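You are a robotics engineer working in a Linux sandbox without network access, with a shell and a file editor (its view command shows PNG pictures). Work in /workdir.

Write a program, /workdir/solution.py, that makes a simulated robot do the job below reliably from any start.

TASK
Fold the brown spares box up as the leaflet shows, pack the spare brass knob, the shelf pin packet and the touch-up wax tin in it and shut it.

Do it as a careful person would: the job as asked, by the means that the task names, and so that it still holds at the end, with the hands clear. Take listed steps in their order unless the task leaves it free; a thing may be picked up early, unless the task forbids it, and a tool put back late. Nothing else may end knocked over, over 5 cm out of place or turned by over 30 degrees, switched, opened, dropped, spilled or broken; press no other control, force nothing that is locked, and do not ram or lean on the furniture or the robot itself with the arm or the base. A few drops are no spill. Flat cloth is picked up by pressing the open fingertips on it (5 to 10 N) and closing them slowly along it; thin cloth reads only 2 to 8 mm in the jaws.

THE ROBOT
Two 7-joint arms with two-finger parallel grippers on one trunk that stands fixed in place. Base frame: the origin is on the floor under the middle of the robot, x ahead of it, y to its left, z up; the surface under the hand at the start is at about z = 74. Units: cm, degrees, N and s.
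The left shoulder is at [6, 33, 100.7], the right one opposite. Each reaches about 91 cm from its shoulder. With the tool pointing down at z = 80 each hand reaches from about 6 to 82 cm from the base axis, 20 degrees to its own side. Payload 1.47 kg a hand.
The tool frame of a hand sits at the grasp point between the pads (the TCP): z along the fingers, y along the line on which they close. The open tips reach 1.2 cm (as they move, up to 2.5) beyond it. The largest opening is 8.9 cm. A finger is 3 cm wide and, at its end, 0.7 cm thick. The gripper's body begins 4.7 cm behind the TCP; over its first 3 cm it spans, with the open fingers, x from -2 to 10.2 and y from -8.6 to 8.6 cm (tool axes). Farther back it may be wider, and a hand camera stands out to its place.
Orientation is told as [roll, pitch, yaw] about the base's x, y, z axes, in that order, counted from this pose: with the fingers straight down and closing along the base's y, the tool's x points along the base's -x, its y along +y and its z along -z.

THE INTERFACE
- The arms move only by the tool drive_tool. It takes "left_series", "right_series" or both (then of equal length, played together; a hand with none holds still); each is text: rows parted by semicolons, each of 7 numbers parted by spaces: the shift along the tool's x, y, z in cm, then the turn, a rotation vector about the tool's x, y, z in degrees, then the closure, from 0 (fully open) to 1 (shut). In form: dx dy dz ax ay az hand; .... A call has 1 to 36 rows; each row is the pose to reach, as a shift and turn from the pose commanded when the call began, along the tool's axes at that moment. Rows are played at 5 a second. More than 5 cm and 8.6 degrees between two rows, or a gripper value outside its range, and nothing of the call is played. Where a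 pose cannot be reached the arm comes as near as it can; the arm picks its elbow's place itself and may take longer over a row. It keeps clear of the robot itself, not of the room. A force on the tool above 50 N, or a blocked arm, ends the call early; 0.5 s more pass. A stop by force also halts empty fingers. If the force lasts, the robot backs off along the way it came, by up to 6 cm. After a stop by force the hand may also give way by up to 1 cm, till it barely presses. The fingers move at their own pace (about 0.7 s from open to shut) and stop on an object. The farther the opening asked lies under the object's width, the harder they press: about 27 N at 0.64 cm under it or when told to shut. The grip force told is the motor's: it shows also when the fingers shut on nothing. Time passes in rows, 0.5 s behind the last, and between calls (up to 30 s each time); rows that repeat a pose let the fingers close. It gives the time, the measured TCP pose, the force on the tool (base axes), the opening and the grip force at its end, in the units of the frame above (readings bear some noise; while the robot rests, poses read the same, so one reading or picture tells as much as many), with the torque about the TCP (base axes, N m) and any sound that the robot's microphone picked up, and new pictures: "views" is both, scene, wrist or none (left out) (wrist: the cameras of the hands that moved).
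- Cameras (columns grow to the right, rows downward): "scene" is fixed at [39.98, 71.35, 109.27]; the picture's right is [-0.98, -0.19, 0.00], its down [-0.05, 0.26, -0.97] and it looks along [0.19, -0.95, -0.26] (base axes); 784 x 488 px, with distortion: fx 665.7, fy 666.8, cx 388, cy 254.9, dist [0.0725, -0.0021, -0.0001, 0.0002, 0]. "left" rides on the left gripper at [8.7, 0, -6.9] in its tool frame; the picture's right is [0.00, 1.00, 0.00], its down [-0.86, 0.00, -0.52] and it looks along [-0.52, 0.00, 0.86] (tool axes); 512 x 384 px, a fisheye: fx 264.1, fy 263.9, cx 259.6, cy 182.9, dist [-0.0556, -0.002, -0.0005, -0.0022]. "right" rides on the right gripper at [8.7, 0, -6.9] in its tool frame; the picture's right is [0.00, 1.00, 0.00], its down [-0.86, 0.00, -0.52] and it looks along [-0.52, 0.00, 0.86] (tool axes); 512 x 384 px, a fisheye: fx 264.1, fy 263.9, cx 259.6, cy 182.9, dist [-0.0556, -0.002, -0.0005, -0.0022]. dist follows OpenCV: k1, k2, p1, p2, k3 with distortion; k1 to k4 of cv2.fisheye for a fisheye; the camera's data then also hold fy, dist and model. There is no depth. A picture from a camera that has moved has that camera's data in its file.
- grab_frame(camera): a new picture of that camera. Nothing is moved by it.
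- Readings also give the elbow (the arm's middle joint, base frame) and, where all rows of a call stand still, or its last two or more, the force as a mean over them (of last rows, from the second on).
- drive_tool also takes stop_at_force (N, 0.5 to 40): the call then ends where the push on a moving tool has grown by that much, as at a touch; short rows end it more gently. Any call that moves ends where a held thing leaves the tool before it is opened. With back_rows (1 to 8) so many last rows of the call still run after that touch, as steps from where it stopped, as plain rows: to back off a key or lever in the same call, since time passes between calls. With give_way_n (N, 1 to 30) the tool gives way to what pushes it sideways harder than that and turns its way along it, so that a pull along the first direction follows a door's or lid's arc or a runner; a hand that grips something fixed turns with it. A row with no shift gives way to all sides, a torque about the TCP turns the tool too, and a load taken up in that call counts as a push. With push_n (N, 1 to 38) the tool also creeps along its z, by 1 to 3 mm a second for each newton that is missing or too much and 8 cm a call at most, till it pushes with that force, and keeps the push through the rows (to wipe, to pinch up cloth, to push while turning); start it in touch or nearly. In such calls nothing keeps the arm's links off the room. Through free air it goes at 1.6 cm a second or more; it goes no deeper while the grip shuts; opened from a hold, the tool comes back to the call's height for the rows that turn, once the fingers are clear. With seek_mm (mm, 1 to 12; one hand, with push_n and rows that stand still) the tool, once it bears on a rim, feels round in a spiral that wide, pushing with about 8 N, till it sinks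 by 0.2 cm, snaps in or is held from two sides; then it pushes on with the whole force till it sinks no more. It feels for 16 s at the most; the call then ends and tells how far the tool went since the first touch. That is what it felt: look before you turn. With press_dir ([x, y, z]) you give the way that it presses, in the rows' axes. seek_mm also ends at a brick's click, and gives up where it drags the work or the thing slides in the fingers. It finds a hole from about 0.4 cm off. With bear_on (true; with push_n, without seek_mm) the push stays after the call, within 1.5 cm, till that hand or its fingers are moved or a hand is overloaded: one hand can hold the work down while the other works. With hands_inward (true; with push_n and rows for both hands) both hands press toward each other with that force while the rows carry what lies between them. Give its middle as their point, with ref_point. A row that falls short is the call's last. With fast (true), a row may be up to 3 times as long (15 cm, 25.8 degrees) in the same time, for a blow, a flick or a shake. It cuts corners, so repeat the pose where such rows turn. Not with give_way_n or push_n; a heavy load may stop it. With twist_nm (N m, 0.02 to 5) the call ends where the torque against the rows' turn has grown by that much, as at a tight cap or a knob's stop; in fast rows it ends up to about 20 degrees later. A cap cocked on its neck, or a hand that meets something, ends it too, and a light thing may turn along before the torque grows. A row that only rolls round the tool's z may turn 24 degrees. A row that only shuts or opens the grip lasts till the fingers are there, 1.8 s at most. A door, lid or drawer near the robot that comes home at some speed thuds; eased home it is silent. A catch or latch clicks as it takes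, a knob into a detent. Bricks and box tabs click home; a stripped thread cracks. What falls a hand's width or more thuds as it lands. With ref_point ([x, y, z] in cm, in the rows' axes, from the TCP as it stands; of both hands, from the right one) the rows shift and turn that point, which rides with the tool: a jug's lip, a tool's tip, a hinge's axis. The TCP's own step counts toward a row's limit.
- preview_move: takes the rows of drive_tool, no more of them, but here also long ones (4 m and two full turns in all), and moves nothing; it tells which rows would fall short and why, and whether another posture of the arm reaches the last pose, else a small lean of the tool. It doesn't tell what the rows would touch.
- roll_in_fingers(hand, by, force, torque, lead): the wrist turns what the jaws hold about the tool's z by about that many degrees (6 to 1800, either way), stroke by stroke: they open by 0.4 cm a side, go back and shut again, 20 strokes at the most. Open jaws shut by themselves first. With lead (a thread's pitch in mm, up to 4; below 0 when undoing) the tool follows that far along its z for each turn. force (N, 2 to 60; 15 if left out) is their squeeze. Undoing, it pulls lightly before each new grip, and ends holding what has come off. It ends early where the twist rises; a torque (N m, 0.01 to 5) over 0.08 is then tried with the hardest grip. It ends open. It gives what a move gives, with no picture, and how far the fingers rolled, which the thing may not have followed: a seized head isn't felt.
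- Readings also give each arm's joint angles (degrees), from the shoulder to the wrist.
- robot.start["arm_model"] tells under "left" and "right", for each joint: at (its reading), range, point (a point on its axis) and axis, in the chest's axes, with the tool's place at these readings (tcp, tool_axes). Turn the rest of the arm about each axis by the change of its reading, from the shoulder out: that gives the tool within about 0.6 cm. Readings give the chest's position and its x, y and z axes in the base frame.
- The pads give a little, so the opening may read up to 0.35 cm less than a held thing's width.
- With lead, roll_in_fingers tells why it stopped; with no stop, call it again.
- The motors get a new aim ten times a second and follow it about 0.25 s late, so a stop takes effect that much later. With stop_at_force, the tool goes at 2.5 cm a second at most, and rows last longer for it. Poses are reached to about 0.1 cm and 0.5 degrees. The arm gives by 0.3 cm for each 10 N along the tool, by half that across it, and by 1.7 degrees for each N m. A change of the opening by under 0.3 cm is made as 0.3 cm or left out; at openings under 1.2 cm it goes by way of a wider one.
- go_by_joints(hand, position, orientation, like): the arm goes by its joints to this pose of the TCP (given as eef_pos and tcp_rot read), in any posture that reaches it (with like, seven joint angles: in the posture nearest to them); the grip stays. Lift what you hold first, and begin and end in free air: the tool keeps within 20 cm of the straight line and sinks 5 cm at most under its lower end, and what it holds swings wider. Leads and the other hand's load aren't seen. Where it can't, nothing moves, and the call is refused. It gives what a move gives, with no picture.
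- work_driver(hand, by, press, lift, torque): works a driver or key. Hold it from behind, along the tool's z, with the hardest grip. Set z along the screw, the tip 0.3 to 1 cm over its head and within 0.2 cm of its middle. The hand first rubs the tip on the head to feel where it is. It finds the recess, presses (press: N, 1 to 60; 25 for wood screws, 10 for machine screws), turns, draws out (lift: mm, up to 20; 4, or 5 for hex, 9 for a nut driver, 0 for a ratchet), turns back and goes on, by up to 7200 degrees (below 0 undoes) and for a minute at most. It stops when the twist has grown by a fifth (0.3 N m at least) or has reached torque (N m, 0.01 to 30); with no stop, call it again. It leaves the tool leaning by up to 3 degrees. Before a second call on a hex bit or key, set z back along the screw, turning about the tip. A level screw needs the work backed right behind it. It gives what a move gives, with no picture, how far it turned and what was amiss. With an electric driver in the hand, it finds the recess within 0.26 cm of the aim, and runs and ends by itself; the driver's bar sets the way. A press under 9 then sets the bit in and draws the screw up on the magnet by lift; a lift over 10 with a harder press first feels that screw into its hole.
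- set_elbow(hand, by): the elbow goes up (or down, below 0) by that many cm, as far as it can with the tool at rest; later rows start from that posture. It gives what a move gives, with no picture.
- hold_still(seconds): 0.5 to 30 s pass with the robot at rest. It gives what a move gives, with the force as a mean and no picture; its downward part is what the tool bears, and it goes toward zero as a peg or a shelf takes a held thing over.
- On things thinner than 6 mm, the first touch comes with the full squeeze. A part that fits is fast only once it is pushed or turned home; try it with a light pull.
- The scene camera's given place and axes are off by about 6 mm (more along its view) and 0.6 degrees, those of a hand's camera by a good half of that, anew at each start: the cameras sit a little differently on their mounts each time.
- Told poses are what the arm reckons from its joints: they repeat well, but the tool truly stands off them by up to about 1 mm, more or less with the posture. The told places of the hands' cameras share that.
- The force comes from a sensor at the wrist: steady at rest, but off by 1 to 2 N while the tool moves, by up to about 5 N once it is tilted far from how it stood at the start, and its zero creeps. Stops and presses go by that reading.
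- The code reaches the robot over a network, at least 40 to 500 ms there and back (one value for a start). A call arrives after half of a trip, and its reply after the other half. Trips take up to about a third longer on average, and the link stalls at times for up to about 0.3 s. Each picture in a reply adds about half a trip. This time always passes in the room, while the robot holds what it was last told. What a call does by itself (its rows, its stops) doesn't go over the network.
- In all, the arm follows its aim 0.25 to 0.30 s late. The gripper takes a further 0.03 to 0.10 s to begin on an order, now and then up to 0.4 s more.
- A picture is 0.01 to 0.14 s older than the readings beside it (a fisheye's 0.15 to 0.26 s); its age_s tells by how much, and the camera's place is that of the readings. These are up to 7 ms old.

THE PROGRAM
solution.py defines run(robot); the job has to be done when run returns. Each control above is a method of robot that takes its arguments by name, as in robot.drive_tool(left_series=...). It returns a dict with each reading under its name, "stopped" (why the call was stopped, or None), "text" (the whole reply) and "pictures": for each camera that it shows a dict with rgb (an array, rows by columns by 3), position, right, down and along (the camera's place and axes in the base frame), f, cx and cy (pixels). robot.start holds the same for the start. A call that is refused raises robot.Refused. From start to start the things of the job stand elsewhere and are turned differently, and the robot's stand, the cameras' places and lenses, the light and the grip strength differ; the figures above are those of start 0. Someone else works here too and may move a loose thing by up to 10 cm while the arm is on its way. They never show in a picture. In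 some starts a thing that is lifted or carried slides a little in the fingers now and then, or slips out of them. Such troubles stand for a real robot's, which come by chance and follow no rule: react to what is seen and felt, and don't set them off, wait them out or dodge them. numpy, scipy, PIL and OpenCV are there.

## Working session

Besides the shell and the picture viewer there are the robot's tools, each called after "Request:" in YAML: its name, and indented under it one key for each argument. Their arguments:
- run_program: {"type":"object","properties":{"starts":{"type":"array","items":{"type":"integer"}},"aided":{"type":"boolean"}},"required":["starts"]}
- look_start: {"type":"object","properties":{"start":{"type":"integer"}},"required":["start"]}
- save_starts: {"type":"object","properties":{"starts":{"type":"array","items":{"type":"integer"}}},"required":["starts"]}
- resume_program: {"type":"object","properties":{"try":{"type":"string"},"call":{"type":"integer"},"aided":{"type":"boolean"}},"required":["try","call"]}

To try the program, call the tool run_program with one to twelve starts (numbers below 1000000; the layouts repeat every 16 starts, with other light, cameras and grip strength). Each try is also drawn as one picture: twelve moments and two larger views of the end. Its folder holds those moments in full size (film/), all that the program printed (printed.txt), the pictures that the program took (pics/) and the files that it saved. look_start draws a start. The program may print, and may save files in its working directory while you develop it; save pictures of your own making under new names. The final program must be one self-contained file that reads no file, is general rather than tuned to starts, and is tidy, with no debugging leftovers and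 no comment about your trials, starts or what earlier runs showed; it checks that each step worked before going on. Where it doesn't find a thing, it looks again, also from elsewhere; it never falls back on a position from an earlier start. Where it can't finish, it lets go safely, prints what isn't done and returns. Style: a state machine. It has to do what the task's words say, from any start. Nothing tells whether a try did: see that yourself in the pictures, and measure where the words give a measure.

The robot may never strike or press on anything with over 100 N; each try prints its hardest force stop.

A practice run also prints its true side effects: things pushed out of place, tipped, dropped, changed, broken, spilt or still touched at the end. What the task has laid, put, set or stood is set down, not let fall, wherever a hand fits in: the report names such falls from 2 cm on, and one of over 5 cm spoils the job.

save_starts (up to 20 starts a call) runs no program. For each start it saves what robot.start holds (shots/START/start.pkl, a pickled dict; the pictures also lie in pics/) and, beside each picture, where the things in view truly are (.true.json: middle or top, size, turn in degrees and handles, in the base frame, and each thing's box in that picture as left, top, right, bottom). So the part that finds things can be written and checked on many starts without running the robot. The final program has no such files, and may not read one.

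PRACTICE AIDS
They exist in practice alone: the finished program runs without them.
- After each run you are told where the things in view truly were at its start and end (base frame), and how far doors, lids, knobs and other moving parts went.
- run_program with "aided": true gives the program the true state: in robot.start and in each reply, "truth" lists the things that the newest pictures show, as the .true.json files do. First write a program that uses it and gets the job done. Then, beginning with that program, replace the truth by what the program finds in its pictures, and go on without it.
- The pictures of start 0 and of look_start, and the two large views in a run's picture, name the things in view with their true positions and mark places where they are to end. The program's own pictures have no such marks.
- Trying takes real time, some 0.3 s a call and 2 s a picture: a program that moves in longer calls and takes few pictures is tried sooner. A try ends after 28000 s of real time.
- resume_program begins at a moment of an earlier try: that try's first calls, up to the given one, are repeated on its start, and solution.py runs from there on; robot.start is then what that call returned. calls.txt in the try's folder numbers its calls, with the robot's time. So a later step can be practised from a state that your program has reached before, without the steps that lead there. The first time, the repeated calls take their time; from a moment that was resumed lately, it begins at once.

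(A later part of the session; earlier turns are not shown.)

```bash
cd /workdir && cat src/3_box.py src/4a_fit.py
```

```text
# ---------------------------------------------------------------- the box and the spares

CARD = 0.3
SIDE_HINGE, SIDE_EDGE, EAR_HINGE, EAR_END = 8.15, 12.97, 6.82, -12.8
FRONT_HINGE, TOP_HINGE, INNER_HINGE, FRONT_EDGE = -7.17, -11.98, -12.65, -17.35
BACK_HINGE, LID_HINGE, FLAP_HINGE, FLAP_EDGE, WING_HINGE = 7.16, 11.96, 25.25, 29.15, 7.67
LID_LENGTH = FLAP_HINGE - LID_HINGE
WALL_TOP = 5.11
NEAR, FAR, FRONT, BACK = 1, -1, -1, 1


def side_name(sx):
    return ('near' if sx == NEAR else 'far') + ' side'


def ear_name(sx, sy):
    return ('near' if sx == NEAR else 'far') + (' back' if sy == BACK else ' front') + ' ear'


def wing_name(sx):
    return ('near' if sx == NEAR else 'far') + ' wing'


Panel = namedtuple('Panel', 'parent outward outline cut')


def make_panels():
    """The blank's panels, parents first. An outline is convex and begins with the panel's own
    crease; `cut` numbers those of its edges that are cut."""
    panels = {}

    def add(name, parent, outward, outline, cut):
        panels[name] = Panel(parent, outward, np.array(outline, float), cut)

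    def strip(half, first, last, end=None):
        return [(-half, first), (half, first), (end or half, last), (-(end or half), last)]

    add('floor', None, Y, strip(SIDE_HINGE, FRONT_HINGE, BACK_HINGE), ())
    add('front wall', 'floor', -Y, strip(8.2, FRONT_HINGE, TOP_HINGE), (1, 3))
    add('wall top', 'front wall', -Y, strip(8.0, TOP_HINGE, INNER_HINGE), (1, 3))
    add('inner wall', 'wall top', -Y, strip(7.85, INNER_HINGE, FRONT_EDGE, 7.65), (1, 2, 3))
    add('back wall', 'floor', Y, strip(8.2, BACK_HINGE, LID_HINGE), (1, 3))
    add('lid', 'back wall', Y, strip(WING_HINGE, LID_HINGE, FLAP_HINGE), ())
    add('lid flap', 'lid', Y, strip(7.25, FLAP_HINGE, FLAP_EDGE, 6.1), (1, 2, 3))
    for sx in (NEAR, FAR):
        add(side_name(sx), 'floor', sx * X, [(sx * x, y) for y, x in strip(EAR_HINGE, SIDE_HINGE, SIDE_EDGE)], (2,))
        for sy, end in ((FRONT, -EAR_END), (BACK, 12.4)):
            corners = [(8.45, EAR_HINGE), (12.8, EAR_HINGE), (12.8, end - 2), (11.8, end), (8.45, end)]
            add(ear_name(sx, sy), side_name(sx), sy * Y, [(sx * x, sy * y) for x, y in corners], (1, 2, 3, 4))
        corners = [(0.7, 0), (12.65, 0), (11.2, 3.95), (4.7, 3.95), (2.6, 2.8), (1.3, 1.3)]
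        add(wing_name(sx), 'lid', sx * X, [(sx * (WING_HINGE + d), LID_HINGE + s) for s, d in corners], (1, 2, 3, 4, 5))
    return panels


PANELS = make_panels()


def place_panels(box, fold):
    """For each panel the turn and shift that take the flat blank's points to the base frame."""
    placed = {'floor': (box.axes, box.origin + CARD / 2 * Z)}
    for name, panel in PANELS.items():
        if panel.parent:
            R, shift = placed[panel.parent]
            hinge, bend = np.array([*panel.outline[0], 0]), turn(np.cross(panel.outward, Z), fold[name])
            placed[name] = (R @ bend, shift + R @ (hinge - bend @ hinge))
    return placed


def front_point(wall, beta, along, top=None):
    """Y and Z of a point on the inner wall's outer face, `along` from its crease. The front wall
    stands at `wall`; the wall top and the inner wall are bent from it by `beta` together."""
    top = min(90, 0.65 * beta) if top is None else top
    y, z = FRONT_HINGE, CARD / 2
    for length, angle in ((FRONT_HINGE - TOP_HINGE, wall), (TOP_HINGE - INNER_HINGE, wall + top),
                          (along, wall + beta)):
        y, z = y - length * cos(angle), z + length * sin(angle)
    return y - CARD / 2 * sin(wall + beta), z - CARD / 2 * cos(wall + beta)


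def lid_axes(back, lid):
    """The middle of the lid's hinge, the direction along the lid, and its inner face's normal."""
    wall, slope = LID_HINGE - BACK_HINGE, back + lid
    return (np.array([0, BACK_HINGE + wall * cos(back), CARD / 2 + wall * sin(back)]),
            np.array([0, cos(slope), sin(slope)]), np.array([0, -sin(slope), cos(slope)]))


Spare = namedtuple('Spare', 'length width height colour spot hand_yaw')
SPARES = {      # spot and hand_yaw: where in the box it goes, and how the hand is turned there
    'spare brass knob': Spare(3.0, 3.0, 2.8, 'gold', (0.2, -2.7), 90),
    'shelf pin packet': Spare(5.0, 3.4, 1.8, 'green', (3.6, 1.4), 180),
    'touch-up wax tin': Spare(4.5, 4.5, 1.9, 'blue', (-3.6, 1.0), 180),
}
DISH, DISH_FLOOR = (25.0, 11.0), 0.4


def footprint(frame, length, width, hollow=False):
    """Points that fill a rectangle, or a circle if its sides are equal, or that line its rim."""
    x, y = (a.ravel() for a in np.meshgrid(*(np.linspace(-side / 2, side / 2, int(4 * side)) for side in (length, width))))
    depth = length / 2 - np.hypot(x, y) if length == width else np.minimum(length / 2 - abs(x), width / 2 - abs(y))
    return frame.to_base(np.column_stack([x, y, 0 * x])[(depth >= 0) & (depth < (0.5 if hollow else np.inf))])


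def clearance(points, frame, xs, ys):
    """How far the nearest point stays out of a rectangle in a frame; below 0 if one lies in it."""
    x, y, _ = frame.from_base(points).T
    return np.min(np.max([xs[0] - x, x - xs[1], ys[0] - y, y - ys[1]], axis=0), initial=99)

# ---------------------------------------------------------------- pictures and the box's edges

def disc(size):
    return cv2.getStructuringElement(cv2.MORPH_ELLIPSE, (size, size))


def without_specks(mask, size):
    return cv2.morphologyEx(mask.astype(np.uint8), cv2.MORPH_OPEN, disc(size))


def sample(image, pixels):
    """An image's values at pixels that come as an array of rows by columns by 2."""
    return cv2.remap(image, pixels.astype(np.float32), None, cv2.INTER_LINEAR, borderValue=0)


class Picture:
    """A picture of a hand's fisheye camera. `mount` corrects the camera's told place and axes."""

    def __init__(self, hand, data, mount):
        self.hand, self.mount, self.rgb = hand, mount, data['rgb']
        self.told = np.array(data['position']), np.array([data['right'], data['down'], data['along']])
        self.focal, self.centre = np.array([data['f'], data['fy']]), np.array([data['cx'], data['cy']])
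        self.lens = [*data['dist'][::-1], 1]
        red, green, blue = np.log(cv2.GaussianBlur(self.rgb.astype(np.float32), (0, 0), 0.8) + 12).transpose(2, 0, 1)
        self.tone = np.dstack([(red + green + blue) / 3, 1.5 * (red - green), 1.5 * (green - blue)])
        tint = np.dstack([red - green, green - blue])
        self.tint = tint - np.median(tint[red - blue > 0.3], axis=0)       # against the table and the card
        warmth = self.tint.sum(axis=2)
        dark = without_specks((self.rgb.max(axis=2) < 62) & (warmth < -0.2), 7)
        self.lit = 1 - cv2.dilate(dark, disc(7)).astype(np.float32)
        self.usable = 1 - cv2.dilate(dark | without_specks(warmth < -0.3, 7), disc(9)).astype(np.float32)

    def camera(self, mount=None):
        mount = self.mount if mount is None else mount
        position, axes = self.told
        return position + mount[:3] @ axes, Rotation.from_rotvec(mount[3:], degrees=True).as_matrix() @ axes

    def project(self, points, mount=None):
        position, axes = self.camera(mount)
        ray = (points - position) @ axes.T
        off = np.linalg.norm(ray[..., :2], axis=-1, keepdims=True) + 1e-9
        angle = np.arctan2(off, ray[..., 2:])
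        radius = np.where(angle < 1.15, angle * np.polyval(self.lens, angle ** 2), 3)
        return self.centre + self.focal * radius * ray[..., :2] / off

    def from_above(self, image, corner, size, cell, height):
        """The image as seen straight from above on a level; rows run along y, columns along x."""
        x, y = np.meshgrid(*(corner[k] + cell * np.arange(size) for k in (0, 1)))
        return sample(image, self.project(np.dstack([x, y, np.full_like(x, TABLE_Z + height)])))


class Edges:
    """Points along those edges of the folded blank that a picture can show."""

    def __init__(self, picture, box, fold, names=PANELS, spacing=0.5):
        placed, eye = place_panels(box, fold), picture.camera()[0]
        parts = [(name, *part) for name in names for part in self.lines(name, fold[name])]
        owners, points, along = [], [np.zeros((0, 3))], [np.zeros((0, 3))]
        for name, a, b, normals in parts:
            R, shift = placed[name]
            count = max(1, int(np.linalg.norm(b - a) / spacing))
            row = a + (b - a) * (np.arange(count)[:, None] + 0.5) / count
            row = row[(((eye - shift) @ R - row) @ np.array(normals).T).max(axis=1) > 0]
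            owners += [name] * len(row)
            points.append(row)
            along.append(np.tile(unit(b - a), (len(row), 1)))
        self.owners, self.flat, self.along = np.array(owners), np.vstack(points), np.vstack(along)
        self.keep(~self.hidden(placed, eye))

    @staticmethod
    def lines(name, angle):
        """Ends of a panel's edges on the flat blank, with the normals of the faces that meet there."""
        panel = PANELS[name]
        corners = np.pad(panel.outline, ((0, 0), (0, 1)))
        for k in panel.cut:
            a, b = corners[k], corners[(k + 1) % len(corners)]
            rim = np.cross(unit(b - a), Z)
            rim *= np.sign(rim @ (a - corners.mean(axis=0)))
            for face in (Z, -Z):
                yield a + CARD / 2 * face, b + CARD / 2 * face, (face, rim)
        if angle > 12:
            between = cos(angle / 2) * Z + sin(angle / 2) * panel.outward
            for offset in (CARD / 2 / cos(angle / 2) * between, -CARD / 2 * between):
                parent_face = cos(angle) * Z + sin(angle) * panel.outward
                faces = (between,) if offset[2] > 0 else (-Z, -parent_face)
                yield corners[0] + offset, corners[1] + offset, faces

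    def keep(self, chosen):
        self.owners, self.flat, self.along = self.owners[chosen], self.flat[chosen], self.along[chosen]

    def points(self, placed, step=0.0):
        points = self.flat + step * self.along
        for name in set(self.owners):
            mine, (R, shift) = self.owners == name, placed[name]
            points[mine] = points[mine] @ R.T + shift
        return points

    def hidden(self, placed, eye):
        points = self.points(placed)
        hidden = np.zeros(len(points), bool)
        for name, (R, shift) in placed.items():
            start, sight = (points - shift) @ R, (eye - points) @ R
            sight /= np.linalg.norm(sight, axis=1, keepdims=True)
            corners = PANELS[name].outline
            sides = np.roll(corners, -1, axis=0) - corners
            for level in (CARD / 2, -CARD / 2):
                way = (level - start[:, 2]) / (sight[:, 2] + 1e-9)
                hit = (start + way[:, None] * sight)[:, None, :2] - corners
                side = sides[:, 0] * hit[..., 1] - sides[:, 1] * hit[..., 0]
                hidden |= (way > 0.12) & ((side > 0).all(axis=1) | (side < 0).all(axis=1)) & (self.owners != name)
        return hidden

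    def profiles(self, picture, placed, offsets):
        """Keeps the points that fall on usable parts of the picture. Tells their pixels, the edges'
        normals there, and the picture's slope across each edge at these offsets from it."""
        pixels = picture.project(self.points(placed))
        along = picture.project(self.points(placed, 0.1)) - pixels
        length = np.linalg.norm(along, axis=1)
        chosen = (sample(picture.usable, pixels[:, None])[:, 0] > 0.99) & (length > 0.15) if len(pixels) else []
        self.keep(chosen)
        if not len(self.flat):
            return None
        pixels, along = pixels[chosen], along[chosen] / length[chosen, None]
        normals = along[:, ::-1] * [-1, 1]
        across = pixels[:, None] + offsets[:, None] * normals[:, None]
        slope = sum(side * sample(picture.tone, across + step * along[:, None] + side * normals[:, None])
                    for side in (-1, 1) for step in (-3, -1.5, 0, 1.5, 3)) / 10
        return pixels, normals, np.linalg.norm(slope, axis=2)


def clearness(slope):
    return slope ** 2 / (slope ** 2 + 0.015 ** 2)


def edge_support(pictures, box, fold, names=PANELS):
    """For each stretch of picture that these panels' edges cross, how clear an edge is there."""
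    found, placed = [np.zeros(0)], place_panels(box, fold)
    for picture in pictures:
        seen = Edges(picture, box, fold, names, 0.3).profiles(picture, placed, np.linspace(-1.5, 1.5, 5))
        if seen:
            pixels, _, slope = seen
            distinct = np.unique(pixels // 5 @ [1, 1000], return_index=True)[1]
            found.append(clearness(slope[distinct].max(axis=1)))
    return np.concatenate(found)


def refine(pictures, box, fold, spread, blurs=(3.0, 1.5), mounts=None):
    """Fits the box's place, the panels' angles (`spread` tells how far each may be off) and, if
    asked, the cameras' mounts, by drawing the model's edges toward those in the pictures."""
    names, hands = list(spread), list(mounts or ())
    first = np.concatenate([[box.x, box.y, box.yaw], [fold[name] for name in names], np.zeros(6 * len(hands))])
    doubt = np.concatenate([[3, 3, 10], list(spread.values()), np.tile([0.3] * 3 + [0.4] * 3, len(hands))])
    offsets = np.arange(-10, 10.1, 0.5)

    def unpack(v):
        return Frame(*v[:3]), Counter({**fold, **dict(zip(names, v[3:]))}), dict(zip(hands, v[3 + len(names):].reshape(-1, 6)))

    values = first.copy()
    for blur in blurs:
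        nudged = [unpack(values + 0.02 * step) for step in np.eye(len(values))]
        nudged = [(place_panels(b, f), m) for b, f, m in nudged]
        box, now, corrected = unpack(values)
        gains, peaks = [], []
        for picture in pictures:
            picture.mount = corrected.get(picture.hand, picture.mount)
            edges = Edges(picture, box, now)
            seen = edges.profiles(picture, place_panels(box, now), offsets)
            if seen:
                pixels, normals, slope = seen
                gains.append(np.column_stack([((picture.project(edges.points(placed), m.get(picture.hand)) - pixels)
                                               * normals).sum(axis=1) / 0.02 for placed, m in nudged]))
                top = (slope >= np.roll(slope, 1, axis=1)) & (slope > np.roll(slope, -1, axis=1))
                peaks.append(top * clearness(slope) * slope / (slope.max(axis=1, keepdims=True) + 1e-6))
        if not gains:
            break
        gain, peak, change = np.vstack(gains), np.vstack(peaks), np.zeros(len(values))
        for width in np.geomspace(blur, blur / 2, 8):
            pull = peak * np.exp(-0.5 * ((offsets - (gain @ change)[:, None]) / width) ** 2)
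            total = pull.sum(axis=1)
            weight = total / (total + 0.15) / 3 ** 2
            change = np.linalg.solve((gain.T * weight) @ gain + np.diag(doubt ** -2.0),
                                     gain.T @ (weight * (pull @ offsets) / (total + 1e-9)) + (first - values) / doubt ** 2)
        values += change
    box, now, corrected = unpack(values)
    if mounts:
        mounts.update(corrected)
    return box, now


def search(pictures, box, fold, reach, turns, cell=0.25):
    """The places, within `reach` of the box and turned from it by one of `turns`, at which the
    model's level edges run along the most edges in the pictures; the best comes first."""
    window, margin = 2 * int(reach / cell) + 1, int(34 / cell)
    corner = box.origin[:2] - cell * (window // 2 + margin)
    scores = np.zeros((len(turns), window, window), np.float32)
    for picture in pictures:
        edges, placed, fields = Edges(picture, box, fold, spacing=0.8), place_panels(box, fold), {}
        points = edges.points(placed)
        for point, along in zip(points - box.origin, edges.points(placed, 1) - points):
            if abs(along[2]) > 0.3:
                continue
            level = round(point[2] / 0.3) * 0.3 if point[2] < 6 else round(point[2])
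            if level not in fields:
                tone, usable = (picture.from_above(image, corner, window + 2 * margin, cell, level)
                                for image in (picture.tone, picture.usable))
                slope = cv2.Sobel(tone, -1, 1, 0, scale=1 / 8) + 1j * cv2.Sobel(tone, -1, 0, 1, scale=1 / 8)
                field = (slope ** 2).sum(axis=2) / ((np.abs(slope) ** 2).sum(axis=2) + 0.02 ** 2)
                field *= cv2.erode(usable, disc(3))
                fields[level] = [cv2.GaussianBlur(part.copy(), (0, 0), 1) for part in (field.real, field.imag)]
            for score, angle in zip(scores, turns):
                spin = np.exp(1j * np.radians(angle))
                spot, normal = complex(*point[:2]) * spin / cell, (1j * complex(*along[:2]) * spin) ** 2
                row, column = margin + round(spot.imag), margin + round(spot.real)
                for field, part in zip(fields[level], (normal.real, normal.imag)):
                    score += float(part) * field[row:row + window, column:column + window]
    tops = np.argwhere(scores == maximum_filter(scores, 5))
    tops = tops[np.argsort(-scores[tuple(tops.T)])[:4]]
    return [Frame(box.x + cell * (column - window // 2), box.y + cell * (row - window // 2), box.yaw + turns[k])
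            for k, row, column in tops]


def borne_by(name):
    """A panel and all panels that hang on it."""
    return [name] + [other for child, panel in PANELS.items() if panel.parent == name for other in borne_by(child)]


def best_angles(pictures, box, fold, choices):
    """Out of these choices for some panels, the angles at which their edges are seen most clearly."""
    names = {borne for name in choices for borne in borne_by(name)}

    def score(angles):
        trial = Counter({**fold, **angles})
        return (edge_support(pictures, box, trial, names) - 0.55).sum() - 0.03 * sum(abs(angles[n] - fold[n]) for n in angles)

    return Counter({**fold, **max((dict(zip(choices, angles)) for angles in product(*choices.values())), key=score)})


def fit(pictures, box, fold, panels, jointly=False):
    """Fits the box from about where it lies. The angles of `panels` are sought anew, those of
    the other bent panels only touched up. Tells also how well the edges then agree."""
    spread = {name: 3.0 for name in PANELS if fold[name] > 0 or name in panels}
    most = {name: int(fold[name]) + 25 for name in panels}
    if jointly:
        fold = best_angles(pictures, box, fold, {name: range(0, most[name], 5) for name in panels[:2]})
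    for name in panels:
        fold = best_angles(pictures, box, fold, {name: range(0, most[name], 2)})
    box, fold = refine(pictures, box, fold, spread, (4.0, 2.0))
    for name in panels:
        fold = best_angles(pictures, box, fold, {name: fold[name] + np.arange(-9, 10, 1.5)})
    box, fold = refine(pictures, box, fold, spread, (2.0, 1.2))
    support = edge_support(pictures, box, fold)
    return box, fold, (support.sum() + 5) / (len(support) + 10)
```

```bash
cd /workdir && cat src/4b_eyes.py
```

```text
class Eyes:
    """Finds the box, the spares and what stands about them with the hands' cameras."""

    CORNER = np.array([15.0, -60.0])        # of the part of the room that is searched

    def __init__(self, robot):
        self.robot = robot
        self.mounts = {hand: np.zeros(6) for hand in HANDS}
        self.table_edge = self.CORNER[0]
        self.obstacles = np.zeros((0, 3))
        self.dish = None
        self.spares = {}

    def view(self, hand):
        return Picture(hand, self.robot.grab_frame(camera=hand)['pictures'][hand], self.mounts[hand])

    def find_box(self, pictures, box, fold, panels=(), reach=11, turns=24):
        """The box's place and its panels' angles: where they were, or else wherever they fit best."""
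        def trials():
            yield fit(pictures, box, fold, panels)
            places = search(pictures, box, fold, reach, np.arange(-turns, turns + 1, 2))
            yield fit(pictures, places[0], fold, panels)
            for place in places[:3]:
                yield fit(pictures, place, fold, panels, jointly=len(panels) > 1)

        best = (None, None, 0.0)
        for trial, enough in zip(trials(), (0.87, 0.83, 0.83, 0.83, 0.83)):
            best = max(best, trial, key=lambda found: found[2])
            if best[2] > enough:
                break
        if best[2] < 0.77:
            raise Setback('the box was not found in the pictures')
        return best[:2]

    def calibrate(self, pictures, box):
        """Corrects the cameras' mounts from pictures that show the flat blank from several sides."""
        mounts = dict(self.mounts)
        box, flat = refine(pictures, box, Counter(), {}, (6, 3, 1.5, 1.2), mounts)
        if edge_support(pictures, box, flat).mean() < 0.8:
            raise Setback('the pictures of the blank do not agree')
        self.mounts = mounts
        return box

    def map_table(self, pictures, box):
        """Finds the table's near edge, and the grey and white things on it: the dish and the leaflet."""
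        cell, size = 0.5, 220
        steps, seen, foreign = [], 0, 0
        for picture in pictures:
            tone, tint, lit = (picture.from_above(image, self.CORNER, size, cell, 0.4)
                               for image in (picture.tone, picture.tint, picture.lit))
            shade = np.ma.array(tone[..., 0] + 2 * tint[..., 1], mask=lit < 0.99)[40:190]
            steps.append(shade[:, 4:] - shade[:, :-4])
            seen, foreign = seen + (lit > 0.99), foreign + (lit > 0.99) * (tint[..., 1] < -0.14)
        steps, xs = np.ma.vstack(steps), self.CORNER[0] + cell * np.arange(size)
        step = np.ma.median(steps, axis=0).filled(0) * (steps.count(axis=0) > 30) * (xs[2:-2] < box.x)
        self.table_edge = xs[2:-2][step.argmax()] if step.max() > 0.15 else xs[2:-2][step != 0].min()
        rows, columns = np.nonzero(without_specks((foreign > 0) & (foreign == seen) & (xs > self.table_edge + 1), 4))
        self.obstacles = np.column_stack([xs[columns], self.CORNER[1] + cell * rows, np.full(len(rows), TABLE_Z)])

    def find_spares(self, picture):
        """Notes where the spares and their dish lie; tells which of the spares this picture shows."""
        cell, size, (eye, axes) = 0.125, 640, picture.camera()
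        corner = eye[:2] + (eye[2] - TABLE_Z) * axes[2, :2] - cell * size / 2
        layers = np.dstack([picture.tint, picture.tone[..., 0], picture.lit])
        redness, yellowness, shade, lit = picture.from_above(layers, corner, size, cell, 1.6).transpose(2, 0, 1)
        brightness = np.exp(shade - np.median(shade[lit > 0.5]))

        def outlines(mask):
            mask = without_specks(cv2.morphologyEx((mask & (shade > 3.2)).astype(np.uint8), cv2.MORPH_CLOSE, disc(5)), 5)
            for contour in cv2.findContours(mask, cv2.RETR_EXTERNAL, cv2.CHAIN_APPROX_SIMPLE)[0]:
                hull = (corner + cell * cv2.convexHull(contour)[:, 0]).astype(np.float32)
                x, y = hull.mean(axis=0)
                if 0 < x - self.table_edge < 58 and abs(y) < 48:
                    yield hull

        for hull in outlines((redness + yellowness < -0.22) & (lit > 0.5)):
            middle, sides, yaw = oriented_box(hull)
            if np.abs(sides - DISH).max() < 1.5:
                self.dish = Frame(*middle, yaw)
        likeness = {'gold': yellowness / 0.5,
                    'green': np.minimum(-redness - 0.15, yellowness + 0.36) / 0.25,
                    'blue': -(redness / 2 + yellowness + 0.35) * brightness / 0.3}
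        found = {}
        for name, spare in SPARES.items():
            best = 1.4
            for hull in (hull for least in (0.45, 0.6, 0.8, 1.1) for hull in outlines(likeness[spare.colour] > least)):
                sweep = (hull.mean(axis=0) - eye[:2]) / (eye[2] - TABLE_Z - 1)
                middle, sides, yaw = oriented_box(hull, sweep)
                misfit = np.abs(sides - [spare.length, spare.width]).max()
                if misfit < best:
                    best, found[name] = misfit, Frame(*middle, yaw)
        self.spares.update(found)
        return found


def oriented_box(hull, sweep=(0, 0)):
    """Middle, length and width, and yaw of the rectangle round an outline, less the `sweep`
    by which a slanted view draws out a thing that has height."""
    middle, sides, yaw = cv2.minAreaRect(hull)
    sides = sides - np.abs(turn(Z, -yaw)[:2, :2] @ sweep)
    return (middle, sides, yaw) if sides[0] >= sides[1] else (middle, sides[::-1], yaw + 90)
```

```bash
cd /workdir && sed -n 1,440p src/5_job.py
```

```text
# ---------------------------------------------------------------- the job

SIDES = [side_name(sx) for sx in (NEAR, FAR)]
WINGS = [wing_name(sx) for sx in (NEAR, FAR)]


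class Job:
    """A state machine: each state does one step, checks it, and returns the next state.
    After a setback the hands let go, the box is looked at anew, and the step is tried again."""

    TRIES = 5
    FALL_BACK = {'lock_front': 'seat_tabs', 'tuck_flap': 'close_wings'}
    POSTURE = [-10, 35, 35, 110, -10, 50, -140]     # elbow over the arm, clear of the joints' ends
    REACH = 62

    def __init__(self, robot):
        self.robot = robot
        self.arms = Arms(robot)
        self.eyes = Eyes(robot)
        self.box = self.work_place = None
        self.fold = Counter()       # each panel's angle
        self.unseen = []            # panels that were bent since the last look
        self.grip = None            # the hand that holds the box down, and where
        self.calibrated = False
        self.packed = []
        self.grasps = {name: [] for name in SPARES}

    def run(self):
        state, setbacks = 'survey', Counter()
        while state:
            self.log('==', state)
            try:
                state = getattr(self, state)()
            except (Setback, self.robot.Refused) as setback:
                self.log('FAILED', state, setback)
                setbacks[state] += 1
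                self.retreat()
                if setbacks[state] >= self.TRIES:
                    print(f'Gave up at the step "{state}": {setback}.', self.undone())
                    return
                state = self.FALL_BACK.get(state, state)
        print('The box is folded, packed and shut.')

    def undone(self):
        left = ['fold the box'] * (self.fold['lid flap'] < 30 or self.unseen == ['lid flap'])
        left += [f'pack the {name}' for name in SPARES if name not in self.packed] + ['shut the lid']
        return f'Not done: {", ".join(left)}.'

    def retreat(self):
        """Lets go of the card, takes both hands up and aside, and looks at the box from there."""
        arms = self.arms
        for hand in sorted(HANDS, key=lambda hand: bool(self.grip) and hand == self.grip[0]):
            p, R, gap = arms.aim[hand] = arms.measured(hand)
            with suppress(Setback, self.robot.Refused):
                if arms.tip(hand)[2] < TABLE_Z + 22:
                    gap = min(OPEN, gap + 1.5)
                    arms.travel({hand: [Pose(p, R, gap), Pose(p - 5 * R[:, 2], R, gap)]}, step=1.2)
                    arms.rise(hand, 14)
                if self.box:
                    self.park(hand, attitude(90, 20) if hand == 'left' else attitude(-90, -25), OPEN)
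        self.grip = None
        if self.box:
            with suppress(Setback):
                self.see()

    # ---- helpers

    def move(self, hand, way, **options):
        self.arms.travel({hand: way}, **options)

    def work(self, hand, way, **options):
        self.arms.work({hand: way}, **options)

    def push(self, hand, direction, force, way=None, **options):
        self.arms.press(hand, self.box.axes @ direction, force, way, **options)

    def tip(self, hand, finger=0, dx=0):
        return self.box.from_base(self.arms.tip(hand, finger, dx))

    def force(self, hand):
        return self.arms.force(hand) @ self.box.axes

    def will_bend(self, angles):
        """Notes at what angles panels should come to rest; the next look measures them."""
        self.fold, self.unseen = Counter({**self.fold, **angles}), list(angles)

    def see(self, *panels):
        """Finds the box anew, with the angles of these panels and of those that were bent."""
        pictures = [self.eyes.view(hand) for hand in HANDS]
        panels = [name for name in PANELS if name in panels or name in self.unseen]
        self.box, self.fold = self.eyes.find_box(pictures, self.box, self.fold, panels)
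        self.log('see', panels)
        self.unseen = []

    def expect(self, panel, low, high=180):
        if not low <= self.fold[panel] <= high:
            raise Setback(f'the {panel} stands at {self.fold[panel]:.0f} degrees')

    def hold(self, hand, y, R, gap=0):
        """One hand keeps the box down on the table."""
        if self.grip == (hand, y):
            return
        self.let_go()
        tilt = np.hypot(R[2, 0], R[2, 1])
        self.move(hand, self.box.pose([0, y, 12], R, gap))
        self.move(hand, self.box.pose([0, y, CARD + 0.5 + tilt * (FINGER_HALF if gap else SHUT_HALF)], R, gap), step=2)
        self.arms.bear_down(hand, 25)
        self.grip = (hand, y)

    def let_go(self):
        if self.grip:
            hand, self.grip = self.grip[0], None
            self.work(hand, self.arms.shifted(hand, 2 * Z), step=0.7)
            self.arms.rise(hand, 13)
            self.park(hand)

    def park(self, hand, R=None, gap=None):
        """Takes a hand up and out to its own end of the box."""
        aim = self.arms.aim[hand]
        spot = [0, -20, 15] if hand == 'left' else [0, 24, 26 if self.fold['back wall'] > 20 else 15]
        way = [self.box.pose(spot, self.box.axes.T @ aim.R, aim.gap)]
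        if R is not None:
            way.append(self.box.pose(spot, R, aim.gap if gap is None else gap))
        self.move(hand, way)

    # ---- finding the blank and bringing it within reach of both hands

    def survey(self):
        """Looks over the table, from other places too if the blank does not show."""
        for x, y, z in ((41, 22, 28), (48, 14, 34), (36, 28, 36)):
            for hand, sign in (('left', 1), ('right', -1)):
                self.move(hand, Pose(np.array([x, sign * y, TABLE_Z + z]), TOOL_DOWN, OPEN))
                self.arms.repose(hand, self.arms.aim[hand], self.POSTURE)
            pictures = [self.eyes.view(hand) for hand in HANDS]
            with suppress(Setback):
                self.box, _ = self.eyes.find_box(pictures, Frame(56, -10, 180), self.fold, reach=24, turns=70)
                break
        else:
            raise Setback('the blank was not found')
        self.eyes.map_table(pictures, self.box)
        self.eyes.find_spares(pictures[0])
        self.work_place = self.choose_work_place()
        self.log('plan', self.eyes.table_edge, self.work_place, self.eyes.dish, self.eyes.spares)
        return 'slide_blank'

    def choose_work_place(self):
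        """A place on the table that both arms reach well, with room for the hands around it."""
        edge = self.eyes.table_edge
        best_x = max(46, min(51, edge + 19))

        def place(x, y):
            return Frame(x, y, 180 + np.interp(x, [47, 56], [8, 0]) * np.interp(y, [-20, -6], [0, 1]))

        def cost(frame):
            room = min(clearance(self.eyes.obstacles, frame, (-half, half), ys)
                       for half, ys in ((5, (-23.5, 33)), (15, (-19.5, 26))))
            return 3 * max(0, -room) + abs(frame.x - best_x) - 0.3 * frame.y

        return min((place(x, y) for x in max(46, edge + 9) + np.arange(12) for y in range(-26, -5)), key=cost)

    def off_place(self):
        goal = self.work_place
        return np.hypot(self.box.x - goal.x, self.box.y - goal.y) + abs(self.box.yaw - goal.yaw) / 3

    def slide_blank(self):
        """Takes the flat blank between both hands by its ends and slides it to the work place."""
        def room(end):
            return min(2, clearance(self.eyes.obstacles, self.box, (end[0] - 0.6, end[0] + 0.6), (end[1] - 4, end[1])))

        front = max(((10.4, EAR_END), (0, FRONT_EDGE), (-10.4, EAR_END)), key=room)
        ends = {'left': (*front, FRONT), 'right': (np.clip(front[0], -4, 4), FLAP_EDGE, BACK)}
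        level = dict.fromkeys(HANDS, 0.08)

        def at(box, off, z=0.0):
            return {hand: box.pose([x, y + sy * off, level[hand] + z], attitude(-90 * sy), dx=FINGER_HALF)
                    for hand, (x, y, sy) in ends.items()}

        def squeeze():
            for hand in HANDS:
                level[hand] += np.clip(0.08 - self.tip(hand)[2], -0.1, 0.1) + (self.force(hand)[2] > 4) * 0.06
            self.log('slide', off, self.tip('left'), self.tip('right'), self.force('left'), self.force('right'))
            return (self.force('right')[1] - self.force('left')[1]) / 2

        self.arms.travel(at(self.box, 1, 10))
        self.see()
        self.arms.travel(at(self.box, 0.8, 0.8))
        self.arms.work(at(self.box, 0.8), step=0.3)
        off = -0.1
        for _ in range(6):
            self.arms.work(at(self.box, off), step=0.3)
            lack = 7 - squeeze()
            if lack < 1.5:
                break
            off -= min(0.25, lack / 24)
        if lack > 4:
            raise Setback('the blank is not between the hands')
        start = np.array([self.box.x, self.box.y, self.box.yaw])
        change = np.array([self.work_place.x, self.work_place.y, self.work_place.yaw]) - start
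        legs = int(np.ceil((np.hypot(*change[:2]) + 0.45 * abs(change[2])) / 6))
        for leg in range(legs):
            stations = [at(Frame(*start + t * change), off) for t in (leg + np.linspace(0, 1, 9)) / legs]
            self.arms.work({hand: [station[hand] for station in stations] for hand in HANDS})
            self.box = Frame(*start + (leg + 1) / legs * change)
            off -= np.clip((7 - squeeze()) / 24, -0.15, 0.15)
        self.arms.work(at(self.box, 0.8), step=0.3)
        self.arms.travel(at(self.box, 1, 16))
        self.see()
        if self.off_place() > 3:
            raise Setback('the blank did not follow the hands')
        return 'start_sides' if self.calibrated else 'calibrate'

    def calibrate(self):
        """Shows the flat blank to each hand's camera from several sides."""
        views = []
        for hand, sign in (('left', 1), ('right', -1)):
            for tip, yaw, lean in (([3, 2 - 4 * sign, 17], 180, 10), ([0, 2 - 3 * sign, 11], 90, 20), ([-1, 2, 12], 30, 0)):
                self.move(hand, self.box.pose(tip, attitude(sign * yaw, sign * lean), OPEN))
                views.append(self.eyes.view(hand))
            self.move(hand, self.box.pose([10 * sign, -16 * sign, 15], attitude(35 * sign, 20 * sign)))
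        self.box, self.calibrated = self.eyes.calibrate(views, self.box), True
        self.log('mounts', *self.eyes.mounts.values())
        return 'start_sides'

    # ---- leaflet step 2: the side walls

    def start_sides(self):
        """Gives both side walls a first bend, so that a finger can get behind them."""
        if self.off_place() > 4:
            return 'slide_blank'
        if min(self.fold[name] for name in SIDES) < 7:
            self.squeeze_sides()
        self.arms.travel({'left': self.box.pose([6, -18, 15], attitude(45, 20)),
                          'right': self.box.pose([-6, 18, 15], attitude(-45, -20))})
        self.see()
        for name in SIDES:
            self.expect(name, 7)
        return 'slide_blank' if self.off_place() > 4 else 'fold_sides'

    def squeeze_sides(self):
        """Squeezes the blank across its side walls while lifting their edges, so that both rise."""
        sides = {'left': NEAR, 'right': FAR}
        length = SIDE_EDGE - SIDE_HINGE
        trim = {hand: np.zeros(3) for hand in HANDS}
        level = dict.fromkeys(HANDS, SHUT_HALF * sin(25))

        def at(x, z):
            return {hand: self.box.pose([sx * (x + FINGER_HALF), 0, level[hand] + z] + trim[hand], attitude(0, 25 * sx))
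                    for hand, sx in sides.items()}

        def steer(angle):
            squeeze = (self.force('left')[0] - self.force('right')[0]) / 2
            lack = np.clip((np.interp(angle, [8, 18, 31], [26, 19, 12]) - squeeze) / 18, -0.6, 0.6)
            for hand, sx in sides.items():
                tip, up = self.tip(hand) - level[hand] * Z, self.force(hand)[2]
                trim[hand] += [-sx * lack, -0.7 * tip[1], 0.8 * (length * sin(angle) - tip[2])]
                if tip[2] < 0.05 and up > 3:
                    trim[hand][2] += (up - 3) / 30
            self.log('steer', angle, self.force('left'), self.force('right'), self.tip('left'), self.tip('right'))
            return squeeze

        self.arms.travel(at(SIDE_EDGE + 1, 9))
        self.see()
        self.arms.travel(at(SIDE_EDGE + 0.7, 0.8))
        self.arms.work(at(SIDE_EDGE + 0.7, -0.2), step=0.3)
        level.update({hand: max(0.15, self.tip(hand)[2]) for hand in HANDS})
        self.log('level', level['left'], level['right'])
        if max(level.values()) > 0.42:
            raise Setback('a finger came down on the blank')
        self.will_bend(dict.fromkeys(SIDES, 18))
        for _ in range(4):
            self.arms.work(at(SIDE_EDGE - 0.3, 0), step=0.3)
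            steer(0)
        for angle in (4, 8, 13, 18, 24, 31, 39):
            self.arms.work(at(SIDE_HINGE + length * cos(angle) - 0.3, length * sin(angle)), step=0.25)
            if steer(angle) < 3:
                break
        else:
            self.arms.wait(3)
        trim = {hand: np.zeros(3) for hand in HANDS}
        self.arms.work(at(SIDE_EDGE + 0.6, 2.2), step=0.35)
        self.arms.travel(at(SIDE_EDGE + 1, 13))

    def look_from_left(self, *panels):
        self.move('left', self.box.pose([0, -6, 13], attitude(90, 20), OPEN))
        self.see(*panels)

    def fold_sides(self):
        """Bends each side wall well past upright, so that it springs back to about upright."""
        self.hold('right', 10, attitude(-30, -25))
        self.look_from_left(*SIDES)
        for sx in (NEAR, FAR):
            if self.fold[side_name(sx)] < 70:
                self.bend_side(sx)
                self.look_from_left()
                self.expect(side_name(sx), 70)
        return 'fold_front_ears'

    def bend_side(self, sx):
        R = attitude(90, 20)
        finger, low = finger_toward(R, sx * X), FINGER_HALF * sin(20)

        def at(x, z):
            return self.box.pose([sx * x, -3, z + low], R, OPEN, finger)

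        def on_wall(a, bite=0.0):
            if a < 85:
                return at(SIDE_HINGE + length * cos(a) + 0.15 * sin(a) - bite, length * sin(a) - overlap(a))
            return at(SIDE_HINGE + 3.8 * cos(a) + 0.15 * sin(a), 0.15 + 3.8 * sin(a) - 0.15 * cos(a))

        def overlap(a):
            return np.interp(a, [30, 60], [min(1.4, length * sin(rest) - 0.1), 1.4])

        length, rest = SIDE_EDGE - SIDE_HINGE, min(self.fold[side_name(sx)], 45)
        self.will_bend({side_name(sx): 81})
        self.move('left', at(SIDE_EDGE + 0.6, 7))
        self.move('left', at(SIDE_EDGE + 0.6, length * sin(rest) - overlap(rest) + 0.3), step=2)
        self.work('left', [on_wall(rest), on_wall(rest, 0.35), on_wall(rest + 8, 0.35), on_wall(rest + 16, 0.2)], step=0.3)
        self.work('left', [on_wall(a) for a in np.linspace(rest + 24, 132, 12)], step=1)
        self.push('left', [-0.35 * sx, 0, -0.94], 10, rows=25)
        self.log('side', self.force('left'), self.tip('left', finger))
        self.move('left', [on_wall(a) for a in np.linspace(132, 65, 6)] + [at(11, 7)], step=1.5)

    # ---- leaflet step 3: the four ears

    def fold_front_ears(self):
        if self.grip is None:
            self.hold('right', 10, attitude(-30, -25))
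            self.look_from_left()
        self.fold_ears('left', FRONT, attitude(90, 20), self.look_from_left)
        self.park('left', attitude(180, 25), 0)
        return 'fold_back_ears'

    def look_from_right(self, *panels):
        self.move('right', self.box.pose([0, 9, 13], attitude(-90, -20), OPEN))
        self.see(*panels)

    def fold_back_ears(self):
        self.hold('left', -10, attitude(180, 25))
        self.look_from_right()
        self.fold_ears('right', BACK, attitude(-90, -20), self.look_from_right)
        self.park('right', attitude(180, -22), 0)
        return 'raise_front'

    def fold_ears(self, hand, sy, R, look):
        for sx in (NEAR, FAR):
            name = ear_name(sx, sy)
            if self.fold[name] < 76:
                self.will_bend({name: 87})
                self.bend_ear(hand, sx, sy, R)
                look()
                self.expect(name, 76, 110)

    def bend_ear(self, hand, sx, sy, R):
        """One finger sweeps the ear round, then the jaws pinch it toward its side wall."""
        inner = finger_toward(R, -sx * X)
        reach, most = (4.0, 148) if sy == FRONT else (3.7, 153)

        def at(x, y, z, gap, finger=inner):
            return self.box.pose([sx * x, sy * y, z], R, gap, finger)

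        def on_ear(a):
            x = SIDE_HINGE + 0.05 - reach * sin(a) + 0.15 * cos(a) + np.interp(a, [60, 90], [1.2, 0])
            outer = np.interp(a, [60, 105, 120], [14, 10.5, 8.4])
            return at(x, EAR_HINGE + reach * cos(a) + 0.15 * sin(a) + FINGER_HALF, 2, min(OPEN, outer - x))

        beside = EAR_HINGE + reach + FINGER_HALF
        self.move(hand, at(12, beside, 7.5, 2.5))
        self.move(hand, at(12, beside, 2, 2.5), step=2)
        self.work(hand, [on_ear(a) for a in [*np.linspace(0, 105, 9), *np.linspace(108, most, 9)]], step=1)
        self.arms.wait(5)
        y = EAR_HINGE + reach * cos(most) + FINGER_HALF + 0.1
        self.move(hand, [at(8.2, y, 2, 7.5, -inner), at(8.2, y, 4, 7.5, -inner), at(9.6, y, 7.5, OPEN, -inner)], step=1)

    # ---- leaflet steps 4 and 5: the front wall, rolled over the ears and locked

    def edge_pose(self, sy, y, z, lean, spin=0, nod=0):
        """The fingers' narrow faces against the blank's front or back end."""
        return self.box.pose([0, y, z], attitude((spin - 90) * sy, -lean * sy, nod), 2.4, dx=FINGER_HALF)

    def lift_edge(self, hand, sy, hinge, edge, height, force):
        """Gets under a cut edge that lies on the table: one finger lifts it by friction, the other
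        stays low, takes it over, and leans back into a ramp. A raised edge needs only the ramp."""
        length, half = abs(edge - hinge), 1.2 + SHUT_HALF

        def at(z, above, lean, spin, nod):
            out = np.sqrt(length ** 2 - (z + above * cos(lean)) ** 2) + half * abs(sin(spin)) - above * sin(lean)
            return self.edge_pose(sy, hinge + sy * out, level + z, lean, spin, nod)

        if height > 2.8:
            self.move(hand, [self.edge_pose(sy, edge + sy, z, 40) for z in (height + 6, 2.3)])
            return
        self.move(hand, self.edge_pose(sy, edge + sy, 10, 0, 5))
        self.move(hand, self.edge_pose(sy, edge + sy, 0.6, 0, 5))
        self.work(hand, self.edge_pose(sy, edge + sy, -0.2, 0, 5), step=0.3)
        level = self.tip(hand)[2]
        stations = [(0, 0, 0, 5, 0), (0.5, 0.4, 0, 5, 15), (0.5, 0.4, 0, -5, 15), (0.6, 0.8, 8, -5, 0), (2.1, 0.8, 38, 0, 0)]
        self.work(hand, [self.edge_pose(sy, edge + sy, level, 0, 5), at(*stations[0])], step=0.3)
        self.push(hand, -sy * Y, force)
        for first, last in zip(stations, stations[1:]):
            self.log('edge', self.force(hand), self.tip(hand, dx=FINGER_HALF))
            offset = (self.arms.aim[hand].p - at(*first).p) * [1, 1, 0]
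            if np.linalg.norm(offset) > 1.5:
                raise Setback('the fingers lost the edge')
            way = [at(*station) for station in np.linspace(first, last, 7)[1:]]
            self.push(hand, -sy * Y, force, [pose._replace(p=pose.p + offset) for pose in way])
        self.log('edge', self.force(hand), self.tip(hand, dx=FINGER_HALF), truth=1)

    def raise_front(self):
        def under(a):
            r = np.interp(a, [12, 15, 25, 45, 70, 90], [9.3, 8.9, 8.3, 8.2, 8.4, 8.6])
            return self.edge_pose(FRONT, FRONT_HINGE - r * cos(a) - 0.15 * sin(a), 0.15 + r * sin(a),
                                  np.interp(a, [12, 15], [40, 48]))

        def over(beta):
            return self.edge_pose(FRONT, *front_point(94, beta, 3.7), 42)

        def look():
            self.move('left', self.box.pose([0, -15, 14], attitude(90, 15), OPEN))
            self.see()

        self.hold('right', 2.5, attitude(180, -22))
        look()
        top = self.fold['wall top']
        height = front_point(self.fold['front wall'], top + self.fold['inner wall'], INNER_HINGE - FRONT_EDGE, top)[1]
        self.will_bend({'front wall': 52, 'wall top': 16})
        self.lift_edge('left', FRONT, FRONT_HINGE, FRONT_EDGE, height, 5)
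        self.work('left', [under(a) for a in [*np.linspace(14, 17, 3), *np.linspace(22, 88, 10)]], step=0.7, turn_step=4)
        self.work('left', [over(beta) for beta in (10, 22, 34, 45)], step=0.6)
        self.arms.wait(5)
        self.move('left', [over(15), under(80), under(65), self.edge_pose(FRONT, -16, 8, 35)], step=1.5)
        look()
        self.expect('front wall', 35)
        self.park('left', attitude(180, 32), 0)
        return 'roll_front'

    def hold_back_ears(self):
        """The right fingers stand on the two back ears, which keeps both side walls upright."""
        if self.grip == ('right', 6.9):
            return
```

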